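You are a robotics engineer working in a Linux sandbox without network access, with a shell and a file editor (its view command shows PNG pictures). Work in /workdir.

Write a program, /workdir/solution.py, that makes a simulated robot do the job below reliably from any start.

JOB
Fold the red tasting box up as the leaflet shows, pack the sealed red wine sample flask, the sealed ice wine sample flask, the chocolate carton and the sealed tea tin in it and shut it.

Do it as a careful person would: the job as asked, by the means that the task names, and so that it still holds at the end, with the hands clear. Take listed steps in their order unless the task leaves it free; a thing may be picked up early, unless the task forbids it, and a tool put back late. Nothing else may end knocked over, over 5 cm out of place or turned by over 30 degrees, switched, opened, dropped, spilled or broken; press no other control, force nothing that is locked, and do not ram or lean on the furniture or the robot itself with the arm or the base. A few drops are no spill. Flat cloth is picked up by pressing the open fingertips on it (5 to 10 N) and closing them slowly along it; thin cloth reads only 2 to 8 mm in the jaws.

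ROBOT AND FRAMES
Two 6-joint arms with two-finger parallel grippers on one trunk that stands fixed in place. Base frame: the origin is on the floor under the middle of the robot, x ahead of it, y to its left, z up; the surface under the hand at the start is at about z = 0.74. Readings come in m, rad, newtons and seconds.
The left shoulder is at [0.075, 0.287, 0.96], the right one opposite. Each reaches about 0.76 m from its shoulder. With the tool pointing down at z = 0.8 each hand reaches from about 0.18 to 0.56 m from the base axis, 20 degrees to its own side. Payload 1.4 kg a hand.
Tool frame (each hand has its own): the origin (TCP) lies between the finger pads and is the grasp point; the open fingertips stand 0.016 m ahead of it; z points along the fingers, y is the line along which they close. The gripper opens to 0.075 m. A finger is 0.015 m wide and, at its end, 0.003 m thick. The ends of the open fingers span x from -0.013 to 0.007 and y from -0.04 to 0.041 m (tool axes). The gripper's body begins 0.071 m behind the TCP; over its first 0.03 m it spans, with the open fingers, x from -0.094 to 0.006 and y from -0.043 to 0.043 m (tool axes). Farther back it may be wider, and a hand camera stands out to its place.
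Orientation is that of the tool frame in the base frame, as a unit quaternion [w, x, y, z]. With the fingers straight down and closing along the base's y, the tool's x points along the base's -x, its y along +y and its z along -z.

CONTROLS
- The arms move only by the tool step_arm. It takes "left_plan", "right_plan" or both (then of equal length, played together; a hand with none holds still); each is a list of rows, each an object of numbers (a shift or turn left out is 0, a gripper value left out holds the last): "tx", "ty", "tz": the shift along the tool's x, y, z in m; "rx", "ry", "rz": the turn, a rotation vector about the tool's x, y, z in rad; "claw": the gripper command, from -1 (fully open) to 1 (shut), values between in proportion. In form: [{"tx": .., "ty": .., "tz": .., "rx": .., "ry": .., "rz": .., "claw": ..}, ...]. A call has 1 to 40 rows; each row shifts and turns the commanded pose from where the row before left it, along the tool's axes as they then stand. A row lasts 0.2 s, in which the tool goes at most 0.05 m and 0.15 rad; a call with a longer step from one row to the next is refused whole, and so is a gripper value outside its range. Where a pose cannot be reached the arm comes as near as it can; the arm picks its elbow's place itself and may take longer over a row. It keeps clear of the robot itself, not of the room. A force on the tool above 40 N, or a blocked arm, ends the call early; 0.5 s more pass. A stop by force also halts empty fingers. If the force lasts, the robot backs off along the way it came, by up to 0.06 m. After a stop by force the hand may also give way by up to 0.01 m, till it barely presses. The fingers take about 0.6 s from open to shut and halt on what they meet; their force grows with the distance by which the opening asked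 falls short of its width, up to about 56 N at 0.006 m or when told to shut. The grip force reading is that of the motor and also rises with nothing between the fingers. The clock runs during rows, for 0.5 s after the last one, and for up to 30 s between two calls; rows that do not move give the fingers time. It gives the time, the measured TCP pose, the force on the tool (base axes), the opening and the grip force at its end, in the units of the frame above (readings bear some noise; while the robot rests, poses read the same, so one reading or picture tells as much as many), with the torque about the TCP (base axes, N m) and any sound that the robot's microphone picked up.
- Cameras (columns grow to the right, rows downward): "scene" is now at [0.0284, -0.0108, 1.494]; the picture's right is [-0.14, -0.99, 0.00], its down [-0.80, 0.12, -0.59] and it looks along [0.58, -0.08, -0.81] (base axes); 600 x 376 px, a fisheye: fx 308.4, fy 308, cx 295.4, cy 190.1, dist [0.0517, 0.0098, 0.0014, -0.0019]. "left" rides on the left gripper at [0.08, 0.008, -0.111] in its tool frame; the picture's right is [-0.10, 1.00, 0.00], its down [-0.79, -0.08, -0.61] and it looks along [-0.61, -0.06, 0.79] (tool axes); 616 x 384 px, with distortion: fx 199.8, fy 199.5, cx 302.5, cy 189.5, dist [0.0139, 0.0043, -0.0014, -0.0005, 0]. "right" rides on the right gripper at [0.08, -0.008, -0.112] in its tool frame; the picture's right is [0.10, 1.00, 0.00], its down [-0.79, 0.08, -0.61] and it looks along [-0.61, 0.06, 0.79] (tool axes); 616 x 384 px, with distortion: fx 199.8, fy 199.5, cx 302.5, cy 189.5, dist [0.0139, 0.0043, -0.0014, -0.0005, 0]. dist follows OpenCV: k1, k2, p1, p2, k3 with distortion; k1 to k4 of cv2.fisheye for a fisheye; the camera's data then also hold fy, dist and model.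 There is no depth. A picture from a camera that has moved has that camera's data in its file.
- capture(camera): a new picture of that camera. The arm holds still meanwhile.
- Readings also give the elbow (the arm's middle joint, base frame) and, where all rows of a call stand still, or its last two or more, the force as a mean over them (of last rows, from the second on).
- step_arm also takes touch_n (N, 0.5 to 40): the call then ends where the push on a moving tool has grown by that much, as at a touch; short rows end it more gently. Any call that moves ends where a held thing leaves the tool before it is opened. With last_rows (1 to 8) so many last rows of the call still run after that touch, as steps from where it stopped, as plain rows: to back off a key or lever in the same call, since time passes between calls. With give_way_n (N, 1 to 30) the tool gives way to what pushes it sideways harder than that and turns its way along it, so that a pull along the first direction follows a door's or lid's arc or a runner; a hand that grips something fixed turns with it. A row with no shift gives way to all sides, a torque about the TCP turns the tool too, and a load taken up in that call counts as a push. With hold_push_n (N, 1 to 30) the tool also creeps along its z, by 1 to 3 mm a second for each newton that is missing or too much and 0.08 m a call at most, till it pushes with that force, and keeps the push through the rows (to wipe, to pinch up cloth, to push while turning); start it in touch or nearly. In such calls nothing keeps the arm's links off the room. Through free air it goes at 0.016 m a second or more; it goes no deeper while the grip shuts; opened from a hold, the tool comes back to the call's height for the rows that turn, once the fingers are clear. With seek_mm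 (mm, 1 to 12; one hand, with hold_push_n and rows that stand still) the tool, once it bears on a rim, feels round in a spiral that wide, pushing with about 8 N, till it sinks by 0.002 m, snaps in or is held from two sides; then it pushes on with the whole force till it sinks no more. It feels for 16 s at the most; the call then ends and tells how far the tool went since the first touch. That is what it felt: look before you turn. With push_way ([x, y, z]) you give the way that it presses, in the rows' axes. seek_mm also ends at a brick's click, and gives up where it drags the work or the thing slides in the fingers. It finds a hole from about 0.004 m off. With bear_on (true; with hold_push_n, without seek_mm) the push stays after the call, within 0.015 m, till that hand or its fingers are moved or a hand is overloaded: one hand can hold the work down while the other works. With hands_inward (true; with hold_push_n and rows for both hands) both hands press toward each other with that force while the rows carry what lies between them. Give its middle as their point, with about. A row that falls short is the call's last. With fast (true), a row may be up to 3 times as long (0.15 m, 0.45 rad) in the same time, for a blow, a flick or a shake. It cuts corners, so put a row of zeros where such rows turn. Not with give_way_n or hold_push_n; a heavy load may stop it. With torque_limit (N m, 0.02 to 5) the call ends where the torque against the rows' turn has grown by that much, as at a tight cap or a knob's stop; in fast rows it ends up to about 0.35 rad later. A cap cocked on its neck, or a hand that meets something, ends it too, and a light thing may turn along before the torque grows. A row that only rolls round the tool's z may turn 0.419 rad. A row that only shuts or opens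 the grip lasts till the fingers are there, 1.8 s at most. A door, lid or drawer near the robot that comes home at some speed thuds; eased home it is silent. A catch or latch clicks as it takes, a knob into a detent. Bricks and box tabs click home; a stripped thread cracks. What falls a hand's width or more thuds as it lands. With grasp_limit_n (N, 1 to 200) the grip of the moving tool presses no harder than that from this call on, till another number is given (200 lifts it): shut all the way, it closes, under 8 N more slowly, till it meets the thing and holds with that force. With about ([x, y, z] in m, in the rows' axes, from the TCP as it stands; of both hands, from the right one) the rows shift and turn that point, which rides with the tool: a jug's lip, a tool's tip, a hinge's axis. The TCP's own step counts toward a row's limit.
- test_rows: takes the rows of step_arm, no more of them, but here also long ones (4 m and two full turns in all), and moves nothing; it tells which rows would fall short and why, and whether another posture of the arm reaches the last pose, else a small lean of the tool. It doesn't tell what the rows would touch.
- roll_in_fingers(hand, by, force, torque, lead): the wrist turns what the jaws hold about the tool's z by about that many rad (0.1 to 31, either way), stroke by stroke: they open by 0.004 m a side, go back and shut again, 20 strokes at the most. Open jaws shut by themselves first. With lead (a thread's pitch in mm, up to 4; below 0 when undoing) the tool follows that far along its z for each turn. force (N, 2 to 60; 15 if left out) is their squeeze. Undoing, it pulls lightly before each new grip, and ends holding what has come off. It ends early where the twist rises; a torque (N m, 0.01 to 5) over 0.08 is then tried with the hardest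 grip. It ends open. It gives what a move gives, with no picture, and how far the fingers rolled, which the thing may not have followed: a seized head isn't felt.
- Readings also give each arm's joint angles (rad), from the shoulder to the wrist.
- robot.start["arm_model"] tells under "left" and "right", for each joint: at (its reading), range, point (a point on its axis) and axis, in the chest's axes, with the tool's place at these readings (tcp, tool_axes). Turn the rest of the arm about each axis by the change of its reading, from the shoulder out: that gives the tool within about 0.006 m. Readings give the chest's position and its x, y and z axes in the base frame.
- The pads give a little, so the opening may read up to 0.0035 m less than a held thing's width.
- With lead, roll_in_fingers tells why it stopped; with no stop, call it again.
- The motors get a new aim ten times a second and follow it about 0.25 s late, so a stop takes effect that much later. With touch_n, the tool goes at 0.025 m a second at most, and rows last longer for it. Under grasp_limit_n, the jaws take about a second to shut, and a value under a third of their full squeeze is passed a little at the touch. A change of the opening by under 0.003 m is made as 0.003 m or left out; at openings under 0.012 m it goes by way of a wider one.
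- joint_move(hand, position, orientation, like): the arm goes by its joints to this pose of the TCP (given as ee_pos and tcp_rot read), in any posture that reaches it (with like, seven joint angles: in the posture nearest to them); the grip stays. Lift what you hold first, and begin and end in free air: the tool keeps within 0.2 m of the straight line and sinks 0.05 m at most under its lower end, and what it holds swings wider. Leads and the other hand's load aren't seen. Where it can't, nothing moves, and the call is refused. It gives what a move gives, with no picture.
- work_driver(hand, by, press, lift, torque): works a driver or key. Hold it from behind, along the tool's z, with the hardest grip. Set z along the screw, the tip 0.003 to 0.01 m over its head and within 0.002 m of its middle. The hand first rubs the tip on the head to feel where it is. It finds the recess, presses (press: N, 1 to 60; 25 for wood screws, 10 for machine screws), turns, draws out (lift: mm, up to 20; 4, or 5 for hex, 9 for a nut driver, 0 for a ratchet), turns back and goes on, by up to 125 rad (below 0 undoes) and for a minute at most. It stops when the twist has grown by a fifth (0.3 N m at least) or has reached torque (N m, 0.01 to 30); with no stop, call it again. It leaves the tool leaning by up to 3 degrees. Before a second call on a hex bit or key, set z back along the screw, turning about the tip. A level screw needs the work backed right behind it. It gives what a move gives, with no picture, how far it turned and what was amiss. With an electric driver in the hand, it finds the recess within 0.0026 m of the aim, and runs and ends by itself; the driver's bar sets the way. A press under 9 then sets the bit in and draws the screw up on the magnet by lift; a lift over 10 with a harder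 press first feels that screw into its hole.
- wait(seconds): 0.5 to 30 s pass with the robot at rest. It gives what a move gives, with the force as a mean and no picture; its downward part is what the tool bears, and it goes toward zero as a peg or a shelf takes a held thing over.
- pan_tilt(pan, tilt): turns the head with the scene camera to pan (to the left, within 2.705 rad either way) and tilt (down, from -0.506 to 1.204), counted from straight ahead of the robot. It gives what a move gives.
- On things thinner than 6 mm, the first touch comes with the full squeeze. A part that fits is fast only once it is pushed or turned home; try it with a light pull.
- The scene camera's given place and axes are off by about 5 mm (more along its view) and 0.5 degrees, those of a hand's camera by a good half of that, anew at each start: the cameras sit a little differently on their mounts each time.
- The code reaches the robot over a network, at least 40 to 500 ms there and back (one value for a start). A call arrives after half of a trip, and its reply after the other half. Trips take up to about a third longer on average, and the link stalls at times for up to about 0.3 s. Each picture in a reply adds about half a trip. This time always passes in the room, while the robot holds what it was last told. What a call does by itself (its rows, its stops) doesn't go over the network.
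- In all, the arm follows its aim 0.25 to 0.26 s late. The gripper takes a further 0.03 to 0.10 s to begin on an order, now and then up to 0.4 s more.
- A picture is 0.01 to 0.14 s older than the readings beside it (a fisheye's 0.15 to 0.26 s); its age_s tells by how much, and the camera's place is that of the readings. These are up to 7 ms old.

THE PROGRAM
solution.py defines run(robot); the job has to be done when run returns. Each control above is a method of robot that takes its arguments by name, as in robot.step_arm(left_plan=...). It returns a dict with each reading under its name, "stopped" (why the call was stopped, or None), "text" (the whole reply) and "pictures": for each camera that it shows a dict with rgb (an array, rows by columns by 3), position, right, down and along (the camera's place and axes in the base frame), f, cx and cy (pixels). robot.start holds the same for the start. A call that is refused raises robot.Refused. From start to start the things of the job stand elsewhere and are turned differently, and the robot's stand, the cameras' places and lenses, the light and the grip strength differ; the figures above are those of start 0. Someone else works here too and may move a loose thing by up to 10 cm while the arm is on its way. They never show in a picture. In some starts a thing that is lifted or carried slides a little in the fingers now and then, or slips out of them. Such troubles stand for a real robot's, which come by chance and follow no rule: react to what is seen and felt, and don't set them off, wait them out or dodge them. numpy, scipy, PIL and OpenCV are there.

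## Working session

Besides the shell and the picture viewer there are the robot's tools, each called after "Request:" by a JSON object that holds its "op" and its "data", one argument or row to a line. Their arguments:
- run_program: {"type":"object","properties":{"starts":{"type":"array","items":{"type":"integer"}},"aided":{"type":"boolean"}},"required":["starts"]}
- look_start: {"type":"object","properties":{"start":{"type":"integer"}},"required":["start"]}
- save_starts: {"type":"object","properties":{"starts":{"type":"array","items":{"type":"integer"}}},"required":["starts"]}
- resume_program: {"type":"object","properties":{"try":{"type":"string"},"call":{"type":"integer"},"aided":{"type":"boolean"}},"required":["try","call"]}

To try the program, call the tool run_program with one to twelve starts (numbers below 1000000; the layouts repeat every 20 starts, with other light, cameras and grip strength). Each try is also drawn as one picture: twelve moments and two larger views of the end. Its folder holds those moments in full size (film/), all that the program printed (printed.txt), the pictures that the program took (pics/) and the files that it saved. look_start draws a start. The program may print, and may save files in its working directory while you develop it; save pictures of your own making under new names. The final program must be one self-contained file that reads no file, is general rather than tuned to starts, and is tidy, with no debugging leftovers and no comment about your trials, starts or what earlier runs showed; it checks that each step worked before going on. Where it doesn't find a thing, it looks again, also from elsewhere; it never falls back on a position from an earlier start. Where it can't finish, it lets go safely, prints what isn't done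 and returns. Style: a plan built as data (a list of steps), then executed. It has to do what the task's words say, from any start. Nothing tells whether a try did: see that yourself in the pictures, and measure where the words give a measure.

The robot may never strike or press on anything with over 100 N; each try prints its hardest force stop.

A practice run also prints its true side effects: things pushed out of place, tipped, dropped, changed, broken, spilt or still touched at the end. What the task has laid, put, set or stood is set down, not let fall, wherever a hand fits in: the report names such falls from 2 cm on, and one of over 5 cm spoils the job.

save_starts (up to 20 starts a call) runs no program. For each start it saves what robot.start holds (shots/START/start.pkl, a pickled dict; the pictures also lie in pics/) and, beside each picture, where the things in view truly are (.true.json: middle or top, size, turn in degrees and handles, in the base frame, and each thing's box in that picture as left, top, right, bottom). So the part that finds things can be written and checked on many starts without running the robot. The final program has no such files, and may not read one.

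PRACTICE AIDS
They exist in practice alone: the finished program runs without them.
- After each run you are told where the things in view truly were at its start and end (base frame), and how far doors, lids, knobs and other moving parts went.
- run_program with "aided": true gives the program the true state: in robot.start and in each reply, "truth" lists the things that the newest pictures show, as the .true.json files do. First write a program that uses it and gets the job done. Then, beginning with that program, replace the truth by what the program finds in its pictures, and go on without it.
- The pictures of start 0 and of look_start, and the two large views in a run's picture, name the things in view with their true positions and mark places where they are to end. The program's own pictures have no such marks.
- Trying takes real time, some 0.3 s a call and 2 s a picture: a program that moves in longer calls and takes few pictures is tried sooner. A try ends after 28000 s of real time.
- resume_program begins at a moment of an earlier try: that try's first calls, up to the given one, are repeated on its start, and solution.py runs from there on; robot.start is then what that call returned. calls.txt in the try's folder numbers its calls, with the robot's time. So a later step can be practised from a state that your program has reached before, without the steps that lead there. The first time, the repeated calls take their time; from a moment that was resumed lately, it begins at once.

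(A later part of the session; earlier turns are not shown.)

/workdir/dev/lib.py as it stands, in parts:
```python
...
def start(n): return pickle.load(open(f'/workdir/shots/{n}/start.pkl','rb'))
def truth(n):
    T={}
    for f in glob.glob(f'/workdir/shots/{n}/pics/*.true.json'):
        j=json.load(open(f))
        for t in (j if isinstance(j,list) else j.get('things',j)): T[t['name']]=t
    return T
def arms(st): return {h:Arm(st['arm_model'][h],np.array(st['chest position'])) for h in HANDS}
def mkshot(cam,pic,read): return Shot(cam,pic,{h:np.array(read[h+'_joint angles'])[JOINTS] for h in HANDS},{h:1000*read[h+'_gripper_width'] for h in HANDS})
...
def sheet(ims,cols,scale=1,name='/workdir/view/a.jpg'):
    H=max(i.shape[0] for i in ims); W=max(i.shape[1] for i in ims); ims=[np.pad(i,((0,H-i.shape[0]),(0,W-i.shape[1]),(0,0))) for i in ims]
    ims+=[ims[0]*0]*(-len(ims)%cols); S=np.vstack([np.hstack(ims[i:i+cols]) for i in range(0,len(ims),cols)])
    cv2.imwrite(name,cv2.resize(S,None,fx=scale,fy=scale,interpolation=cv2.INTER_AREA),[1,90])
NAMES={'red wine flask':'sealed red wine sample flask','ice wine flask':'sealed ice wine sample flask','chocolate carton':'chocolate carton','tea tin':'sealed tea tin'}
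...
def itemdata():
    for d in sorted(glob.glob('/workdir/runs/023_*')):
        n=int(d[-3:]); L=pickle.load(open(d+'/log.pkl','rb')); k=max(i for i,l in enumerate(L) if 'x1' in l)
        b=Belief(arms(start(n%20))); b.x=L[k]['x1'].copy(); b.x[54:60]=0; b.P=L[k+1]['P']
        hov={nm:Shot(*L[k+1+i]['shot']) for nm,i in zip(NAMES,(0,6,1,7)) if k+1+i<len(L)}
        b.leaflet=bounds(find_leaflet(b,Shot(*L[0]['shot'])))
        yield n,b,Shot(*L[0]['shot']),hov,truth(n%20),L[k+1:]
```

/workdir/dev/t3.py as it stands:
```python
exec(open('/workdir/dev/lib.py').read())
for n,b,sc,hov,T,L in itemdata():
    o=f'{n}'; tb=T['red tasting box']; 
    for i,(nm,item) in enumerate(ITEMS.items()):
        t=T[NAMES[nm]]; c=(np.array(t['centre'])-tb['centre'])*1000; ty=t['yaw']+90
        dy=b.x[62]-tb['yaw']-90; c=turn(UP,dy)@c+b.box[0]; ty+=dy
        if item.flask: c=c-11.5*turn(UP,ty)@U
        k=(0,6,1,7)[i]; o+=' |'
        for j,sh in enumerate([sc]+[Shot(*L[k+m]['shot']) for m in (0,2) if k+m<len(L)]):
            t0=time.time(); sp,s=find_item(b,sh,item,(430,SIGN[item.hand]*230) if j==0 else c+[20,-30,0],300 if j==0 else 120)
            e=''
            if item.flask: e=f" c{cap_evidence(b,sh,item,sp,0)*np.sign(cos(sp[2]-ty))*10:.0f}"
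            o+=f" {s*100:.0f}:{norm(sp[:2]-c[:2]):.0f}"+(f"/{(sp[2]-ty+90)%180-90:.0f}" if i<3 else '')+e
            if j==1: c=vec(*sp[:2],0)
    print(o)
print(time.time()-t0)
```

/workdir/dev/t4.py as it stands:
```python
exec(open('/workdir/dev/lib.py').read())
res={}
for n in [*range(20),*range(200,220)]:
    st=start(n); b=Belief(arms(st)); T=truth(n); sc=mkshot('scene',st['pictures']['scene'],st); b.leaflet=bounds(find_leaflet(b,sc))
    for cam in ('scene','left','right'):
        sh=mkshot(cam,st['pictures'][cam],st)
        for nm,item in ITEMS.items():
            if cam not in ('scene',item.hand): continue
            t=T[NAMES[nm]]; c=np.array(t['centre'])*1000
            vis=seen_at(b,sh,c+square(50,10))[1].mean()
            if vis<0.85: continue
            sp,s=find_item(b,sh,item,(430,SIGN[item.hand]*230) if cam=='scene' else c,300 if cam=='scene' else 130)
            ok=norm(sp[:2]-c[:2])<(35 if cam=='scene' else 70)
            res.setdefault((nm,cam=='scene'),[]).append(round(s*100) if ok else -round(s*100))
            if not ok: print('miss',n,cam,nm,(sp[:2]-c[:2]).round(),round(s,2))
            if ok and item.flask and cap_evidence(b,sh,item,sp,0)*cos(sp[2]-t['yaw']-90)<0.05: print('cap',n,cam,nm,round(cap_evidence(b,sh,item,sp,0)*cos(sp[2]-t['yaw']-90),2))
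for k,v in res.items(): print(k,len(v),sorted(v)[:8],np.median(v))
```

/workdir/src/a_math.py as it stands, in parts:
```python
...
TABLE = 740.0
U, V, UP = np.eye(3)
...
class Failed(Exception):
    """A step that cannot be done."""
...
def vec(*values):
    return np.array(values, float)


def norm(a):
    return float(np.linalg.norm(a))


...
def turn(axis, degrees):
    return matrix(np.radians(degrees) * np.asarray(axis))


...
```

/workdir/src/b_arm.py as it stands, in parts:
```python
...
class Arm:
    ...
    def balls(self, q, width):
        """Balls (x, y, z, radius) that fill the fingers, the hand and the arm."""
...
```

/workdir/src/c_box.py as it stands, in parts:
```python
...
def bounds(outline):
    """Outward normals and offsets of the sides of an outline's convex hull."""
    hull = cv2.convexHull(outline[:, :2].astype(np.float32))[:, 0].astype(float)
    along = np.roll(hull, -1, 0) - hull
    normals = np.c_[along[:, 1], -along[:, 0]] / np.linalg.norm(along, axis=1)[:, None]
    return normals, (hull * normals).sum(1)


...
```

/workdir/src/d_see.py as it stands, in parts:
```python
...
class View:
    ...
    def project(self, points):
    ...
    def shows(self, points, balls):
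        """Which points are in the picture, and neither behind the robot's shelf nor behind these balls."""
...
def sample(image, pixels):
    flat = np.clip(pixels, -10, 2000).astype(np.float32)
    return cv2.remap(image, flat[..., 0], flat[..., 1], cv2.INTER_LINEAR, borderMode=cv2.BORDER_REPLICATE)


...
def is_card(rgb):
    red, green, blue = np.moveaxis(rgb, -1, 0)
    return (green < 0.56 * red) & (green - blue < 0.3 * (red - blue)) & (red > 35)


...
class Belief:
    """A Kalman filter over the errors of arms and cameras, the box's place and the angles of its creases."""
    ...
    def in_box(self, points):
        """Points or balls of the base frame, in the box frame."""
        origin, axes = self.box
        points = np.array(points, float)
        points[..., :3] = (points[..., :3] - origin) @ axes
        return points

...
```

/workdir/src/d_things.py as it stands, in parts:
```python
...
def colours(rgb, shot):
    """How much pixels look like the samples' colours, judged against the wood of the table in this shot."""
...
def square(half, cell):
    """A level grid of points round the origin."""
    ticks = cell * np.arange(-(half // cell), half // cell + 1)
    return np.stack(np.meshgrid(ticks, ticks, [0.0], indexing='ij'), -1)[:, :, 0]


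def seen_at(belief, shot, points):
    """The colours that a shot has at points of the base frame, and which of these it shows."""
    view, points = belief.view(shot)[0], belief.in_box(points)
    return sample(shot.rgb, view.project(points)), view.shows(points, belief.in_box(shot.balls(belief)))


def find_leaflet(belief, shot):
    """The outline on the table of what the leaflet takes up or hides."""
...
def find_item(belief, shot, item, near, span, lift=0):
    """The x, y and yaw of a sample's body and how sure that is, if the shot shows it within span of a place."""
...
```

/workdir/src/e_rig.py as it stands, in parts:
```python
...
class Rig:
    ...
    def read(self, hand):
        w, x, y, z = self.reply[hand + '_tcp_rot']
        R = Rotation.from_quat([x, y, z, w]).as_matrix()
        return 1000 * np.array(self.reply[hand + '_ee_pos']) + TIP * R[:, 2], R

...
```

```bash
cd /workdir; cat > dev/t5.py <<'EOF'
exec(open('/workdir/dev/lib.py').read())
C=[]
def add(b,sh,nm,c,tag):
    sp,s=find_item(b,sh,ITEMS[nm],c,45); C.append((s,b,sh,vec(*sp[:2],TABLE+21),tag))
for n,b,sc,hov,T,L in itemdata():
    for nm in hov: add(b,hov[nm],nm,np.array(T[NAMES[nm]]['centre'])*1000,n)
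for n in [*range(20),*range(200,220)]:
    st=start(n); b=Belief(arms(st)); T=truth(n); sc=mkshot('scene',st['pictures']['scene'],st); b.leaflet=bounds(find_leaflet(b,sc))
    for nm,item in ITEMS.items():
        for cam in ('scene',item.hand):
            sh=mkshot(cam,st['pictures'][cam],st); c=np.array(T[NAMES[nm]]['centre'])*1000
            if seen_at(b,sh,c+square(50,10))[1].mean()>0.85: add(b,sh,nm,c,n)
C.sort(key=lambda a:a[0]); A=[];B=[]
for s,b,sh,c,tag in C[:20]:
    rgb,shown=seen_at(b,sh,c+square(75,1)); m=colours(rgb,sh)
    im=sum(m[k][...,None]*np.array(c) for k,c in (('drab',(200,0,0)),('yellow',(0,255,255)),('green',(0,255,0)),('white',(55,255,255)),('ground',(0,60,120))))*shown[...,None]
    a=np.ascontiguousarray(rgb[...,::-1].astype(np.uint8)); cv2.putText(a,f'{tag} {s:.2f}',(2,12),0,0.4,(255,255,0)); A.append(a); B.append(np.clip(im,0,255).astype(np.uint8))
sheet(A[:10]+B[:10]+A[10:]+B[10:],10)
EOF
python3 dev/t5.py
```

```text
(no output)
```

View /workdir/view/a.jpg

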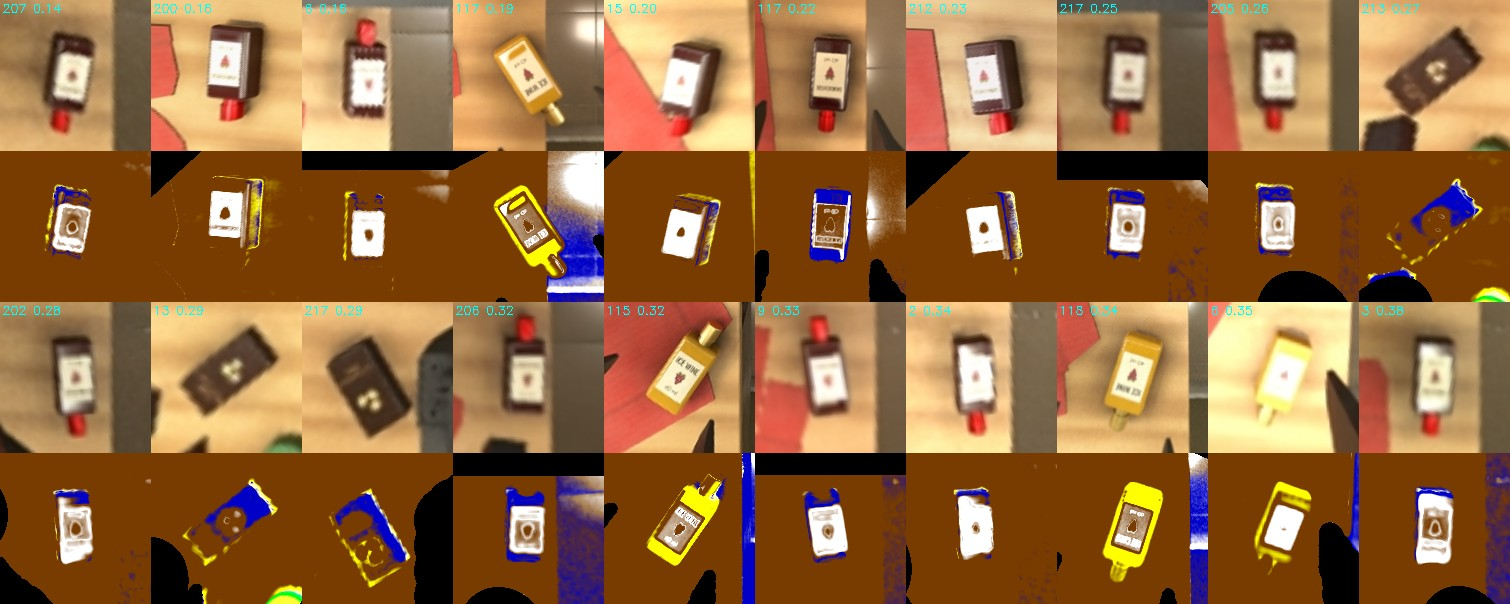

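```bash
cd /workdir; cat > src/d_things.py <<'EOF'
# ---------------------------------------------------------------- seeing the samples

# A sample: the hand that takes it; its body's length, width, height and corner radius; whether it is a flask, with
# a label and a cap; how its body, the ground round it and its label rank in some tints; and its berth in the box
# (u and v of its middle, and which way it lies).
Item = namedtuple('Item', 'hand length width height corner flask looks berth')
ITEMS = {'red wine flask': Item('left', 73, 40, 21, 4, True, {'light': (0, 0.9, 1), 'warm': (0, 1, 0)}, (3, 65, 0)),
         'ice wine flask': Item('left', 73, 40, 21, 4, True, {'blue': (0, 0.6, 1)}, (3, 16, 0)),
         'chocolate carton': Item('right', 85, 45, 20, 1, False, {'light': (0, 1), 'warm': (0, 1)}, (-19, -51, 90)),
         'tea tin': Item('right', 50, 50, 22, 25, False, {'green': (1, 0)}, (33, -44, 0))}
CAP = 23


def ramp(value, low, high):
    return np.clip((value - low) / (high - low), 0, 1).astype(np.float32)


def tints(rgb):
    """Measures of colour, scaled so that a difference of one means next to nothing."""
    red, green, blue = np.moveaxis(rgb, -1, 0) + 12
    return {'light': np.log(red) / 0.2, 'warm': np.log(np.clip(red - blue, 25, 120) + 20) / 0.2,
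            'blue': np.log(np.clip(blue / green, 0.35, 0.9)) / 0.1, 'green': np.log(np.clip(green / red, 0.85, 1.2)) / 0.07}


def outside(item, points):
    """How far points, given along and across a sample, lie outside its body."""
    over = np.abs(points[..., :2]) - vec(item.length, item.width) / 2 + item.corner
    return np.linalg.norm(np.maximum(over, 0), axis=-1) + np.minimum(over.max(-1), 0) - item.corner


def square(half, cell):
    """A level grid of points round the origin."""
    ticks = cell * np.arange(-(half // cell), half // cell + 1)
    return np.stack(np.meshgrid(ticks, ticks, [0.0], indexing='ij'), -1)[:, :, 0]


def seen_at(belief, shot, points):
    """The colours that a shot has at points of the base frame, and which of these it shows."""
    view, points = belief.view(shot)[0], belief.in_box(points)
    return sample(shot.rgb, view.project(points)), view.shows(points, belief.in_box(shot.balls(belief)))


def away_from(outline, points):
    """How far points lie outside a convex outline that is given by its bounds."""
    normals, offsets = outline
    return (points[..., :2] @ normals.T - offsets).max(-1)


def survey_table(belief, shot):
    """The bounds of the table's top, and of what the leaflet takes up or hides of it."""
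    def largest_patch(mask, least):
        mask = cv2.morphologyEx((mask & shown).astype(np.uint8), cv2.MORPH_OPEN, np.ones((least, least)))
        _, labels, stats, _ = cv2.connectedComponentsWithStats(mask)
        areas = np.r_[0, stats[1:, cv2.CC_STAT_AREA]]
        if areas.max() < 600:
            raise Failed('the table and the leaflet are not to be made out')
        return bounds(points[labels == areas.argmax()])

    points = vec(550, -100, TABLE) + square(600, 4)
    rgb, shown = seen_at(belief, shot, points)
    card = is_card(rgb)
    wood = np.median(rgb[shown & ~card & (np.abs(belief.in_box(points) - 50 * U) < 230).all(-1)], 0)
    red, green, blue = np.moveaxis(rgb, -1, 0) + 1
    pale = blue / red > min(wood[2] / wood[0] + 0.25, 0.85)
    top = card | ((red > 0.75 * wood[0]) & (red - blue > 0.5 * (wood[0] - wood[2])))
    return largest_patch(top, 9), largest_patch(pale & (green > 0.75 * wood[1]) & (points[..., 0] > 500), 2)


def match_item(belief, shot, item, top, span, cell, yaws):
    """The score, x, y and yaw of the best match for a sample, within span of a point at the height of its top."""
    points = top + square(span + 66, cell)
    rgb, shown = seen_at(belief, shot, points)
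    shown = (shown & (away_from(belief.leaflet, points) > 10) & (away_from(belief.table, points) < 45)).astype(np.float32)
    maps = tints(rgb)
    origin, axes = belief.box
    eye, patch, best = origin + axes @ belief.view(shot)[0].eye - top, square(66, cell), (0, *top[:2], 0)
    for yaw in yaws:
        R = turn(UP, yaw)
        body = np.min([outside(item, (patch + (patch - eye) * depth / eye[2]) @ R)
                       for depth in np.linspace(2 * item.flask, item.height - 2 * item.flask, 3)], 0)
        inside = ramp(body, cell / 2, -cell / 2)
        label = ramp((np.abs(patch @ R)[..., :2] - [22.5, 15.5]).max(-1), cell / 2, -cell / 2) * item.flask
        parts = [inside - label, ramp(body, 9, 7) - inside] + [label] * item.flask

        def sums(image):
            return np.array([cv2.matchTemplate(image * shown, part / part.sum(), cv2.TM_CCORR) for part in parts])

        visible, score = np.maximum(sums(1), 0.05), 0
        for tint, ranks in item.looks.items():
            means, squares = sums(maps[tint]) / visible, sums(maps[tint] ** 2) / visible
            spread = np.sqrt(np.maximum(squares.mean(0) - means.mean(0) ** 2, 0) + 1)
            score = score + np.tensordot((ranks - np.mean(ranks)) / np.std(ranks), means, 1) / spread
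        _, score, _, (column, row) = cv2.minMaxLoc(score * ramp(visible.min(0), 0.3, 0.6) / len(parts) / len(item.looks))
        best = max(best, (score, *(top[:2] + cell * (vec(row, column) - span // cell)), yaw))
    return best


def cap_evidence(belief, shot, item, spot, lift):
    """Above 0 if a flask's cap seems to be at the end that its yaw points to, since that differs more from its flanks."""
    patch = np.mgrid[44:58:2, -5:6:2, 0:1].reshape(3, -1).T
    contrast = []
    for yaw in (spot[2], spot[2] + 180):
        points = (patch + V * vec(0, 16, -16)[:, None, None]) @ turn(UP, yaw).T
        middle, *flanks = np.log(seen_at(belief, shot, points + vec(*spot[:2], TABLE + lift + item.height / 2))[0] + 10)
        contrast.append(np.min([np.abs(middle - flank).mean() + 3 * (middle - flank).std(-1).mean() for flank in flanks]))
    return contrast[0] - contrast[1]


def find_item(belief, shot, item, near, span, lift=0):
    """The x, y and yaw of a sample's body and how sure that is, if the shot shows it within span of a place."""
    top = vec(*near[:2], TABLE + lift + item.height)
    is_round = item.length == item.width
    _, *top[:2], yaw = match_item(belief, shot, item, top, span, 3, [0] if is_round else range(0, 180, 12))
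    score, *spot = match_item(belief, shot, item, top, 9, 1, [0] if is_round else yaw + np.arange(-12, 13, 1.5))
    return vec(*spot), score


EOF
sed -i 's/b.leaflet=bounds(find_leaflet(b,\(.*\)))$/b.table,b.leaflet=survey_table(b,\1)/' dev/lib.py
sed -i "s/b.leaflet=bounds(find_leaflet(b,sc))/b.x[60:62]=np.array(T['red tasting box']['centre'][:2])*1000; b.table=bounds(square(1000,1000).reshape(-1,3)); b.leaflet=bounds(square(1000,1000).reshape(-1,3)+1700*U)/" dev/t4.py dev/t5.py
cat >> dev/t3.py <<'EOF'
# best false score: same search with the item painted over
F={}
for n,b,sc,hov,T,L in itemdata():
    print(n,'left edge',round(max(y for y in range(600) if away_from(b.table,vec(400,y,0))<0)),'leaflet',min(x for x in range(400,1200) if away_from(b.leaflet,vec(x,0,0))<0),end='; ')
    for nm,item in ITEMS.items():
        for sh in (sc,hov.get(nm,sc)):
            c=np.array(T[NAMES[nm]]['centre'])*1000; sh=copy.copy(sh); px=b.view(sh)[0].project(b.in_box(c+square(62,62).reshape(-1,3)))
            m=np.zeros(sh.rgb.shape[:2],np.uint8); cv2.fillConvexPoly(m,cv2.convexHull(px.astype(np.int32)),1)
            sh.rgb=cv2.inpaint(sh.rgb.astype(np.uint8),m,3,cv2.INPAINT_TELEA).astype(np.float32)
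            F.setdefault(nm,[]).append(round(100*find_item(b,sh,item,(430,0),399)[1]))
print({k:sorted(v)[-5:] for k,v in F.items()})
EOF
python3 dev/t3.py | cut -c1-600; python3 dev/t4.py | tail -25
```

```text
100 | 71:1/-0 c21 60:2/-0 c31 60:1/-0 c27 | 79:2/1 c2 75:1/-0 c3 78:0/1 c4 | 75:1/-0 69:2/-0 66:0/1 | 76:5 78:22 77:16
101 | 58:5/2 c22 64:1/2 c30 57:1/0 c24 | 76:2/2 c6 83:2/0 c9 83:2/0 c4 | 77:1/2 74:3/0 77:2/0 | 76:4 76:4 73:1
104 | 70:0/-0 c19 61:1/-0 c28 58:1/-0 c26 | 79:1/-2 c4 | 75:1/-1 76:2/-1 78:2/1 | 78:5
105 | 73:2/0 c22 61:2/0 c29 57:1/0 c27 | 79:2/1 c6 85:2/1 c4 80:2/-1 c5 | 65:2/-0 73:2/-0 58:0/1 | 79:5 80:4 68:1
109 | 70:1/0 c19 53:1/-1 c27 53:0/-1 c27 | 80:1/-0 c2 86:2/-0 c3 86:2/-0 c6 | 77:2/-0 75:2/-0 75:1/-0 | 75:0 79:1 73:2
113 | 57:5/-1 c13 56:1/-1 c27 58:1/-1 c27 | 78:2/1 c3 80:1/1 c6 83:1/1 c7 | 70:5/-0 77:3/-0 72:2/1 | 75:10 81:3 72:3
114 | 61:3/-0 c25 53:3/-0 c25 44:1/-2 c30 | 80:1/0 c2 81:1/0 c4 84:1/0 c7 | 72:3/0 73:1/0 72:1/0 | 78:7 80:3 79:1
115 | 71:1/-0 c14 61:1/-0 c27 59:2/-0 c19 | 77:1/-2 c7 81:1/-0 c10 81:4/-0 c10 | 74:1/1 72:2/1 69:1/-1 | 74:6 80:1 75:1
117 | 69:0/0 c20 48:2/0 c28 48:1/0 c28 | 77:1/-0 c5 75:1/-0 c8 84:1/-2 c7 | 76:3/-1 73:4/-1 64:1/-1 | 79:1 80:3 77:1
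118 | 64:0/1 c21 70:1/1 c28 67:1/1 c28 | 78:1/-2 c1 89:3/-0 c2 84:1/-0 c5 | 76:1/-0 75:1/-0 59:55/3 | 79:6 80:4 77:2
0.055238962173461914
100 left edge 274 leaflet 646; 101 left edge 184 leaflet 818; 104 left edge 275 leaflet 770; 105 left edge 381 leaflet 787; 109 left edge 227 leaflet 706; 113 left edge 230 leaflet 759; 114 left edge 371 leaflet 797; 115 left edge 275 leaflet 796; 117 left edge 327 leaflet 660; 118 left edge 227 leaflet 753; {'red wine flask': [59, 59, 60, 65, 66], 'ice wine flask': [51, 52, 52, 53, 59], 'chocolate carton': [56, 57, 58, 59, 62], 'tea tin': [40, 40, 43, 44, 47]}
miss 2 scene chocolate carton [ 165. -113.] 0.69
miss 5 right chocolate carton [-104.  122.] 0.42
miss 14 right chocolate carton [138.  32.] 0.55
miss 205 right chocolate carton [-98. 138.] 0.44
miss 206 right chocolate carton [108. -56.] 0.64
('red wine flask', False) 38 [54, 60, 61, 61, 61, 62, 63, 63] 67.0
('chocolate carton', False) 33 [-64, -55, -44, -42, 46, 52, 52, 53] 66.0
('tea tin', False) 13 [72, 73, 75, 77, 77, 78, 80, 80] 80.0
('chocolate carton', True) 29 [-69, 59, 60, 60, 62, 66, 69, 69] 72.0
('tea tin', True) 5 [64, 73, 74, 74, 80] 74.0
('red wine flask', True) 28 [48, 54, 59, 60, 60, 62, 63, 63] 68.0
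('ice wine flask', False) 7 [74, 78, 79, 80, 81, 84, 84] 80.0
('ice wine flask', True) 4 [74, 81, 81, 81] 81.0
```

```bash
cd /workdir; cat > dev/t5.py <<'EOF'
exec(open('/workdir/dev/lib.py').read())
C=[];G={}
for n,b,sc,hov,T,L in itemdata():
    for nm,item in ITEMS.items():
        if nm[0] not in sys.argv[1]: continue
        for sh in (sc,hov.get(nm,sc)):
            c=np.array(T[NAMES[nm]]['centre'])*1000; G.setdefault(nm,[]).append(round(100*find_item(b,sh,item,c,45)[1])); sh=copy.copy(sh); px=b.view(sh)[0].project(b.in_box(c+square(55,55).reshape(-1,3)))
            m=np.zeros(sh.rgb.shape[:2],np.uint8); cv2.fillConvexPoly(m,cv2.convexHull(px.astype(np.int32)),1)
            sh.rgb=cv2.inpaint(sh.rgb.astype(np.uint8),m,3,cv2.INPAINT_TELEA).astype(np.float32)
            sp,s=find_item(b,sh,item,*(((430,0),399) if sh.camera=='scene' else (c,129))); C.append((s,b,sh,vec(*sp[:2],TABLE+21),f'{n}{nm[0]}{sh.camera[0]}'))
print({k:sorted(v)[:5] for k,v in G.items()})
C.sort(key=lambda a:-a[0]); A=[]; print([(t[-1],round(t[0]*100)) for t in C[:10]])
for s,b,sh,c,tag in C[:10]:
    P=c+square(75,1); rgb,shown=seen_at(b,sh,P); shown&=(away_from(b.leaflet,P)>10)&(away_from(b.table,P)<45)
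    a=np.ascontiguousarray((rgb[...,::-1]*shown[...,None]).astype(np.uint8)); cv2.putText(a,f'{tag} {s:.2f}',(2,12),0,0.4,(255,255,0)); A.append(a)
sheet(A,10)
EOF
python3 dev/t5.py rc
```

```text
{'red wine flask': [48, 53, 53, 56, 57], 'chocolate carton': [65, 69, 70, 72, 72]}
[('109cs', 58), ('101cr', 57), ('101cs', 56), ('109rs', 54), ('104cs', 54), ('114cs', 54), ('118cs', 54), ('105cr', 54), ('115cs', 53), ('105cs', 53)]
```

```bash
cd /workdir; ls; wc -l src/*.py dev/*.py
```

```text
dev
old
pics
runs
shots
solution.py
src
start0
view
   74 src/a_math.py
  115 src/b_arm.py
  118 src/c_box.py
  258 src/d_see.py
  117 src/d_things.py
  172 src/e_rig.py
   34 src/f_steps.py
  245 src/g_fold.py
   56 src/h_lid.py
   33 dev/dry.py
    8 dev/e5.py
   31 dev/e6.py
   54 dev/harness.py
    4 dev/lay.py
   35 dev/lib.py
    6 dev/mk.py
   10 dev/mont.py
   10 dev/pics.py
   35 dev/prim.py
   23 dev/t.py
   15 dev/t2.py
   27 dev/t3.py
   17 dev/t4.py
   16 dev/t5.py
 1513 total
```

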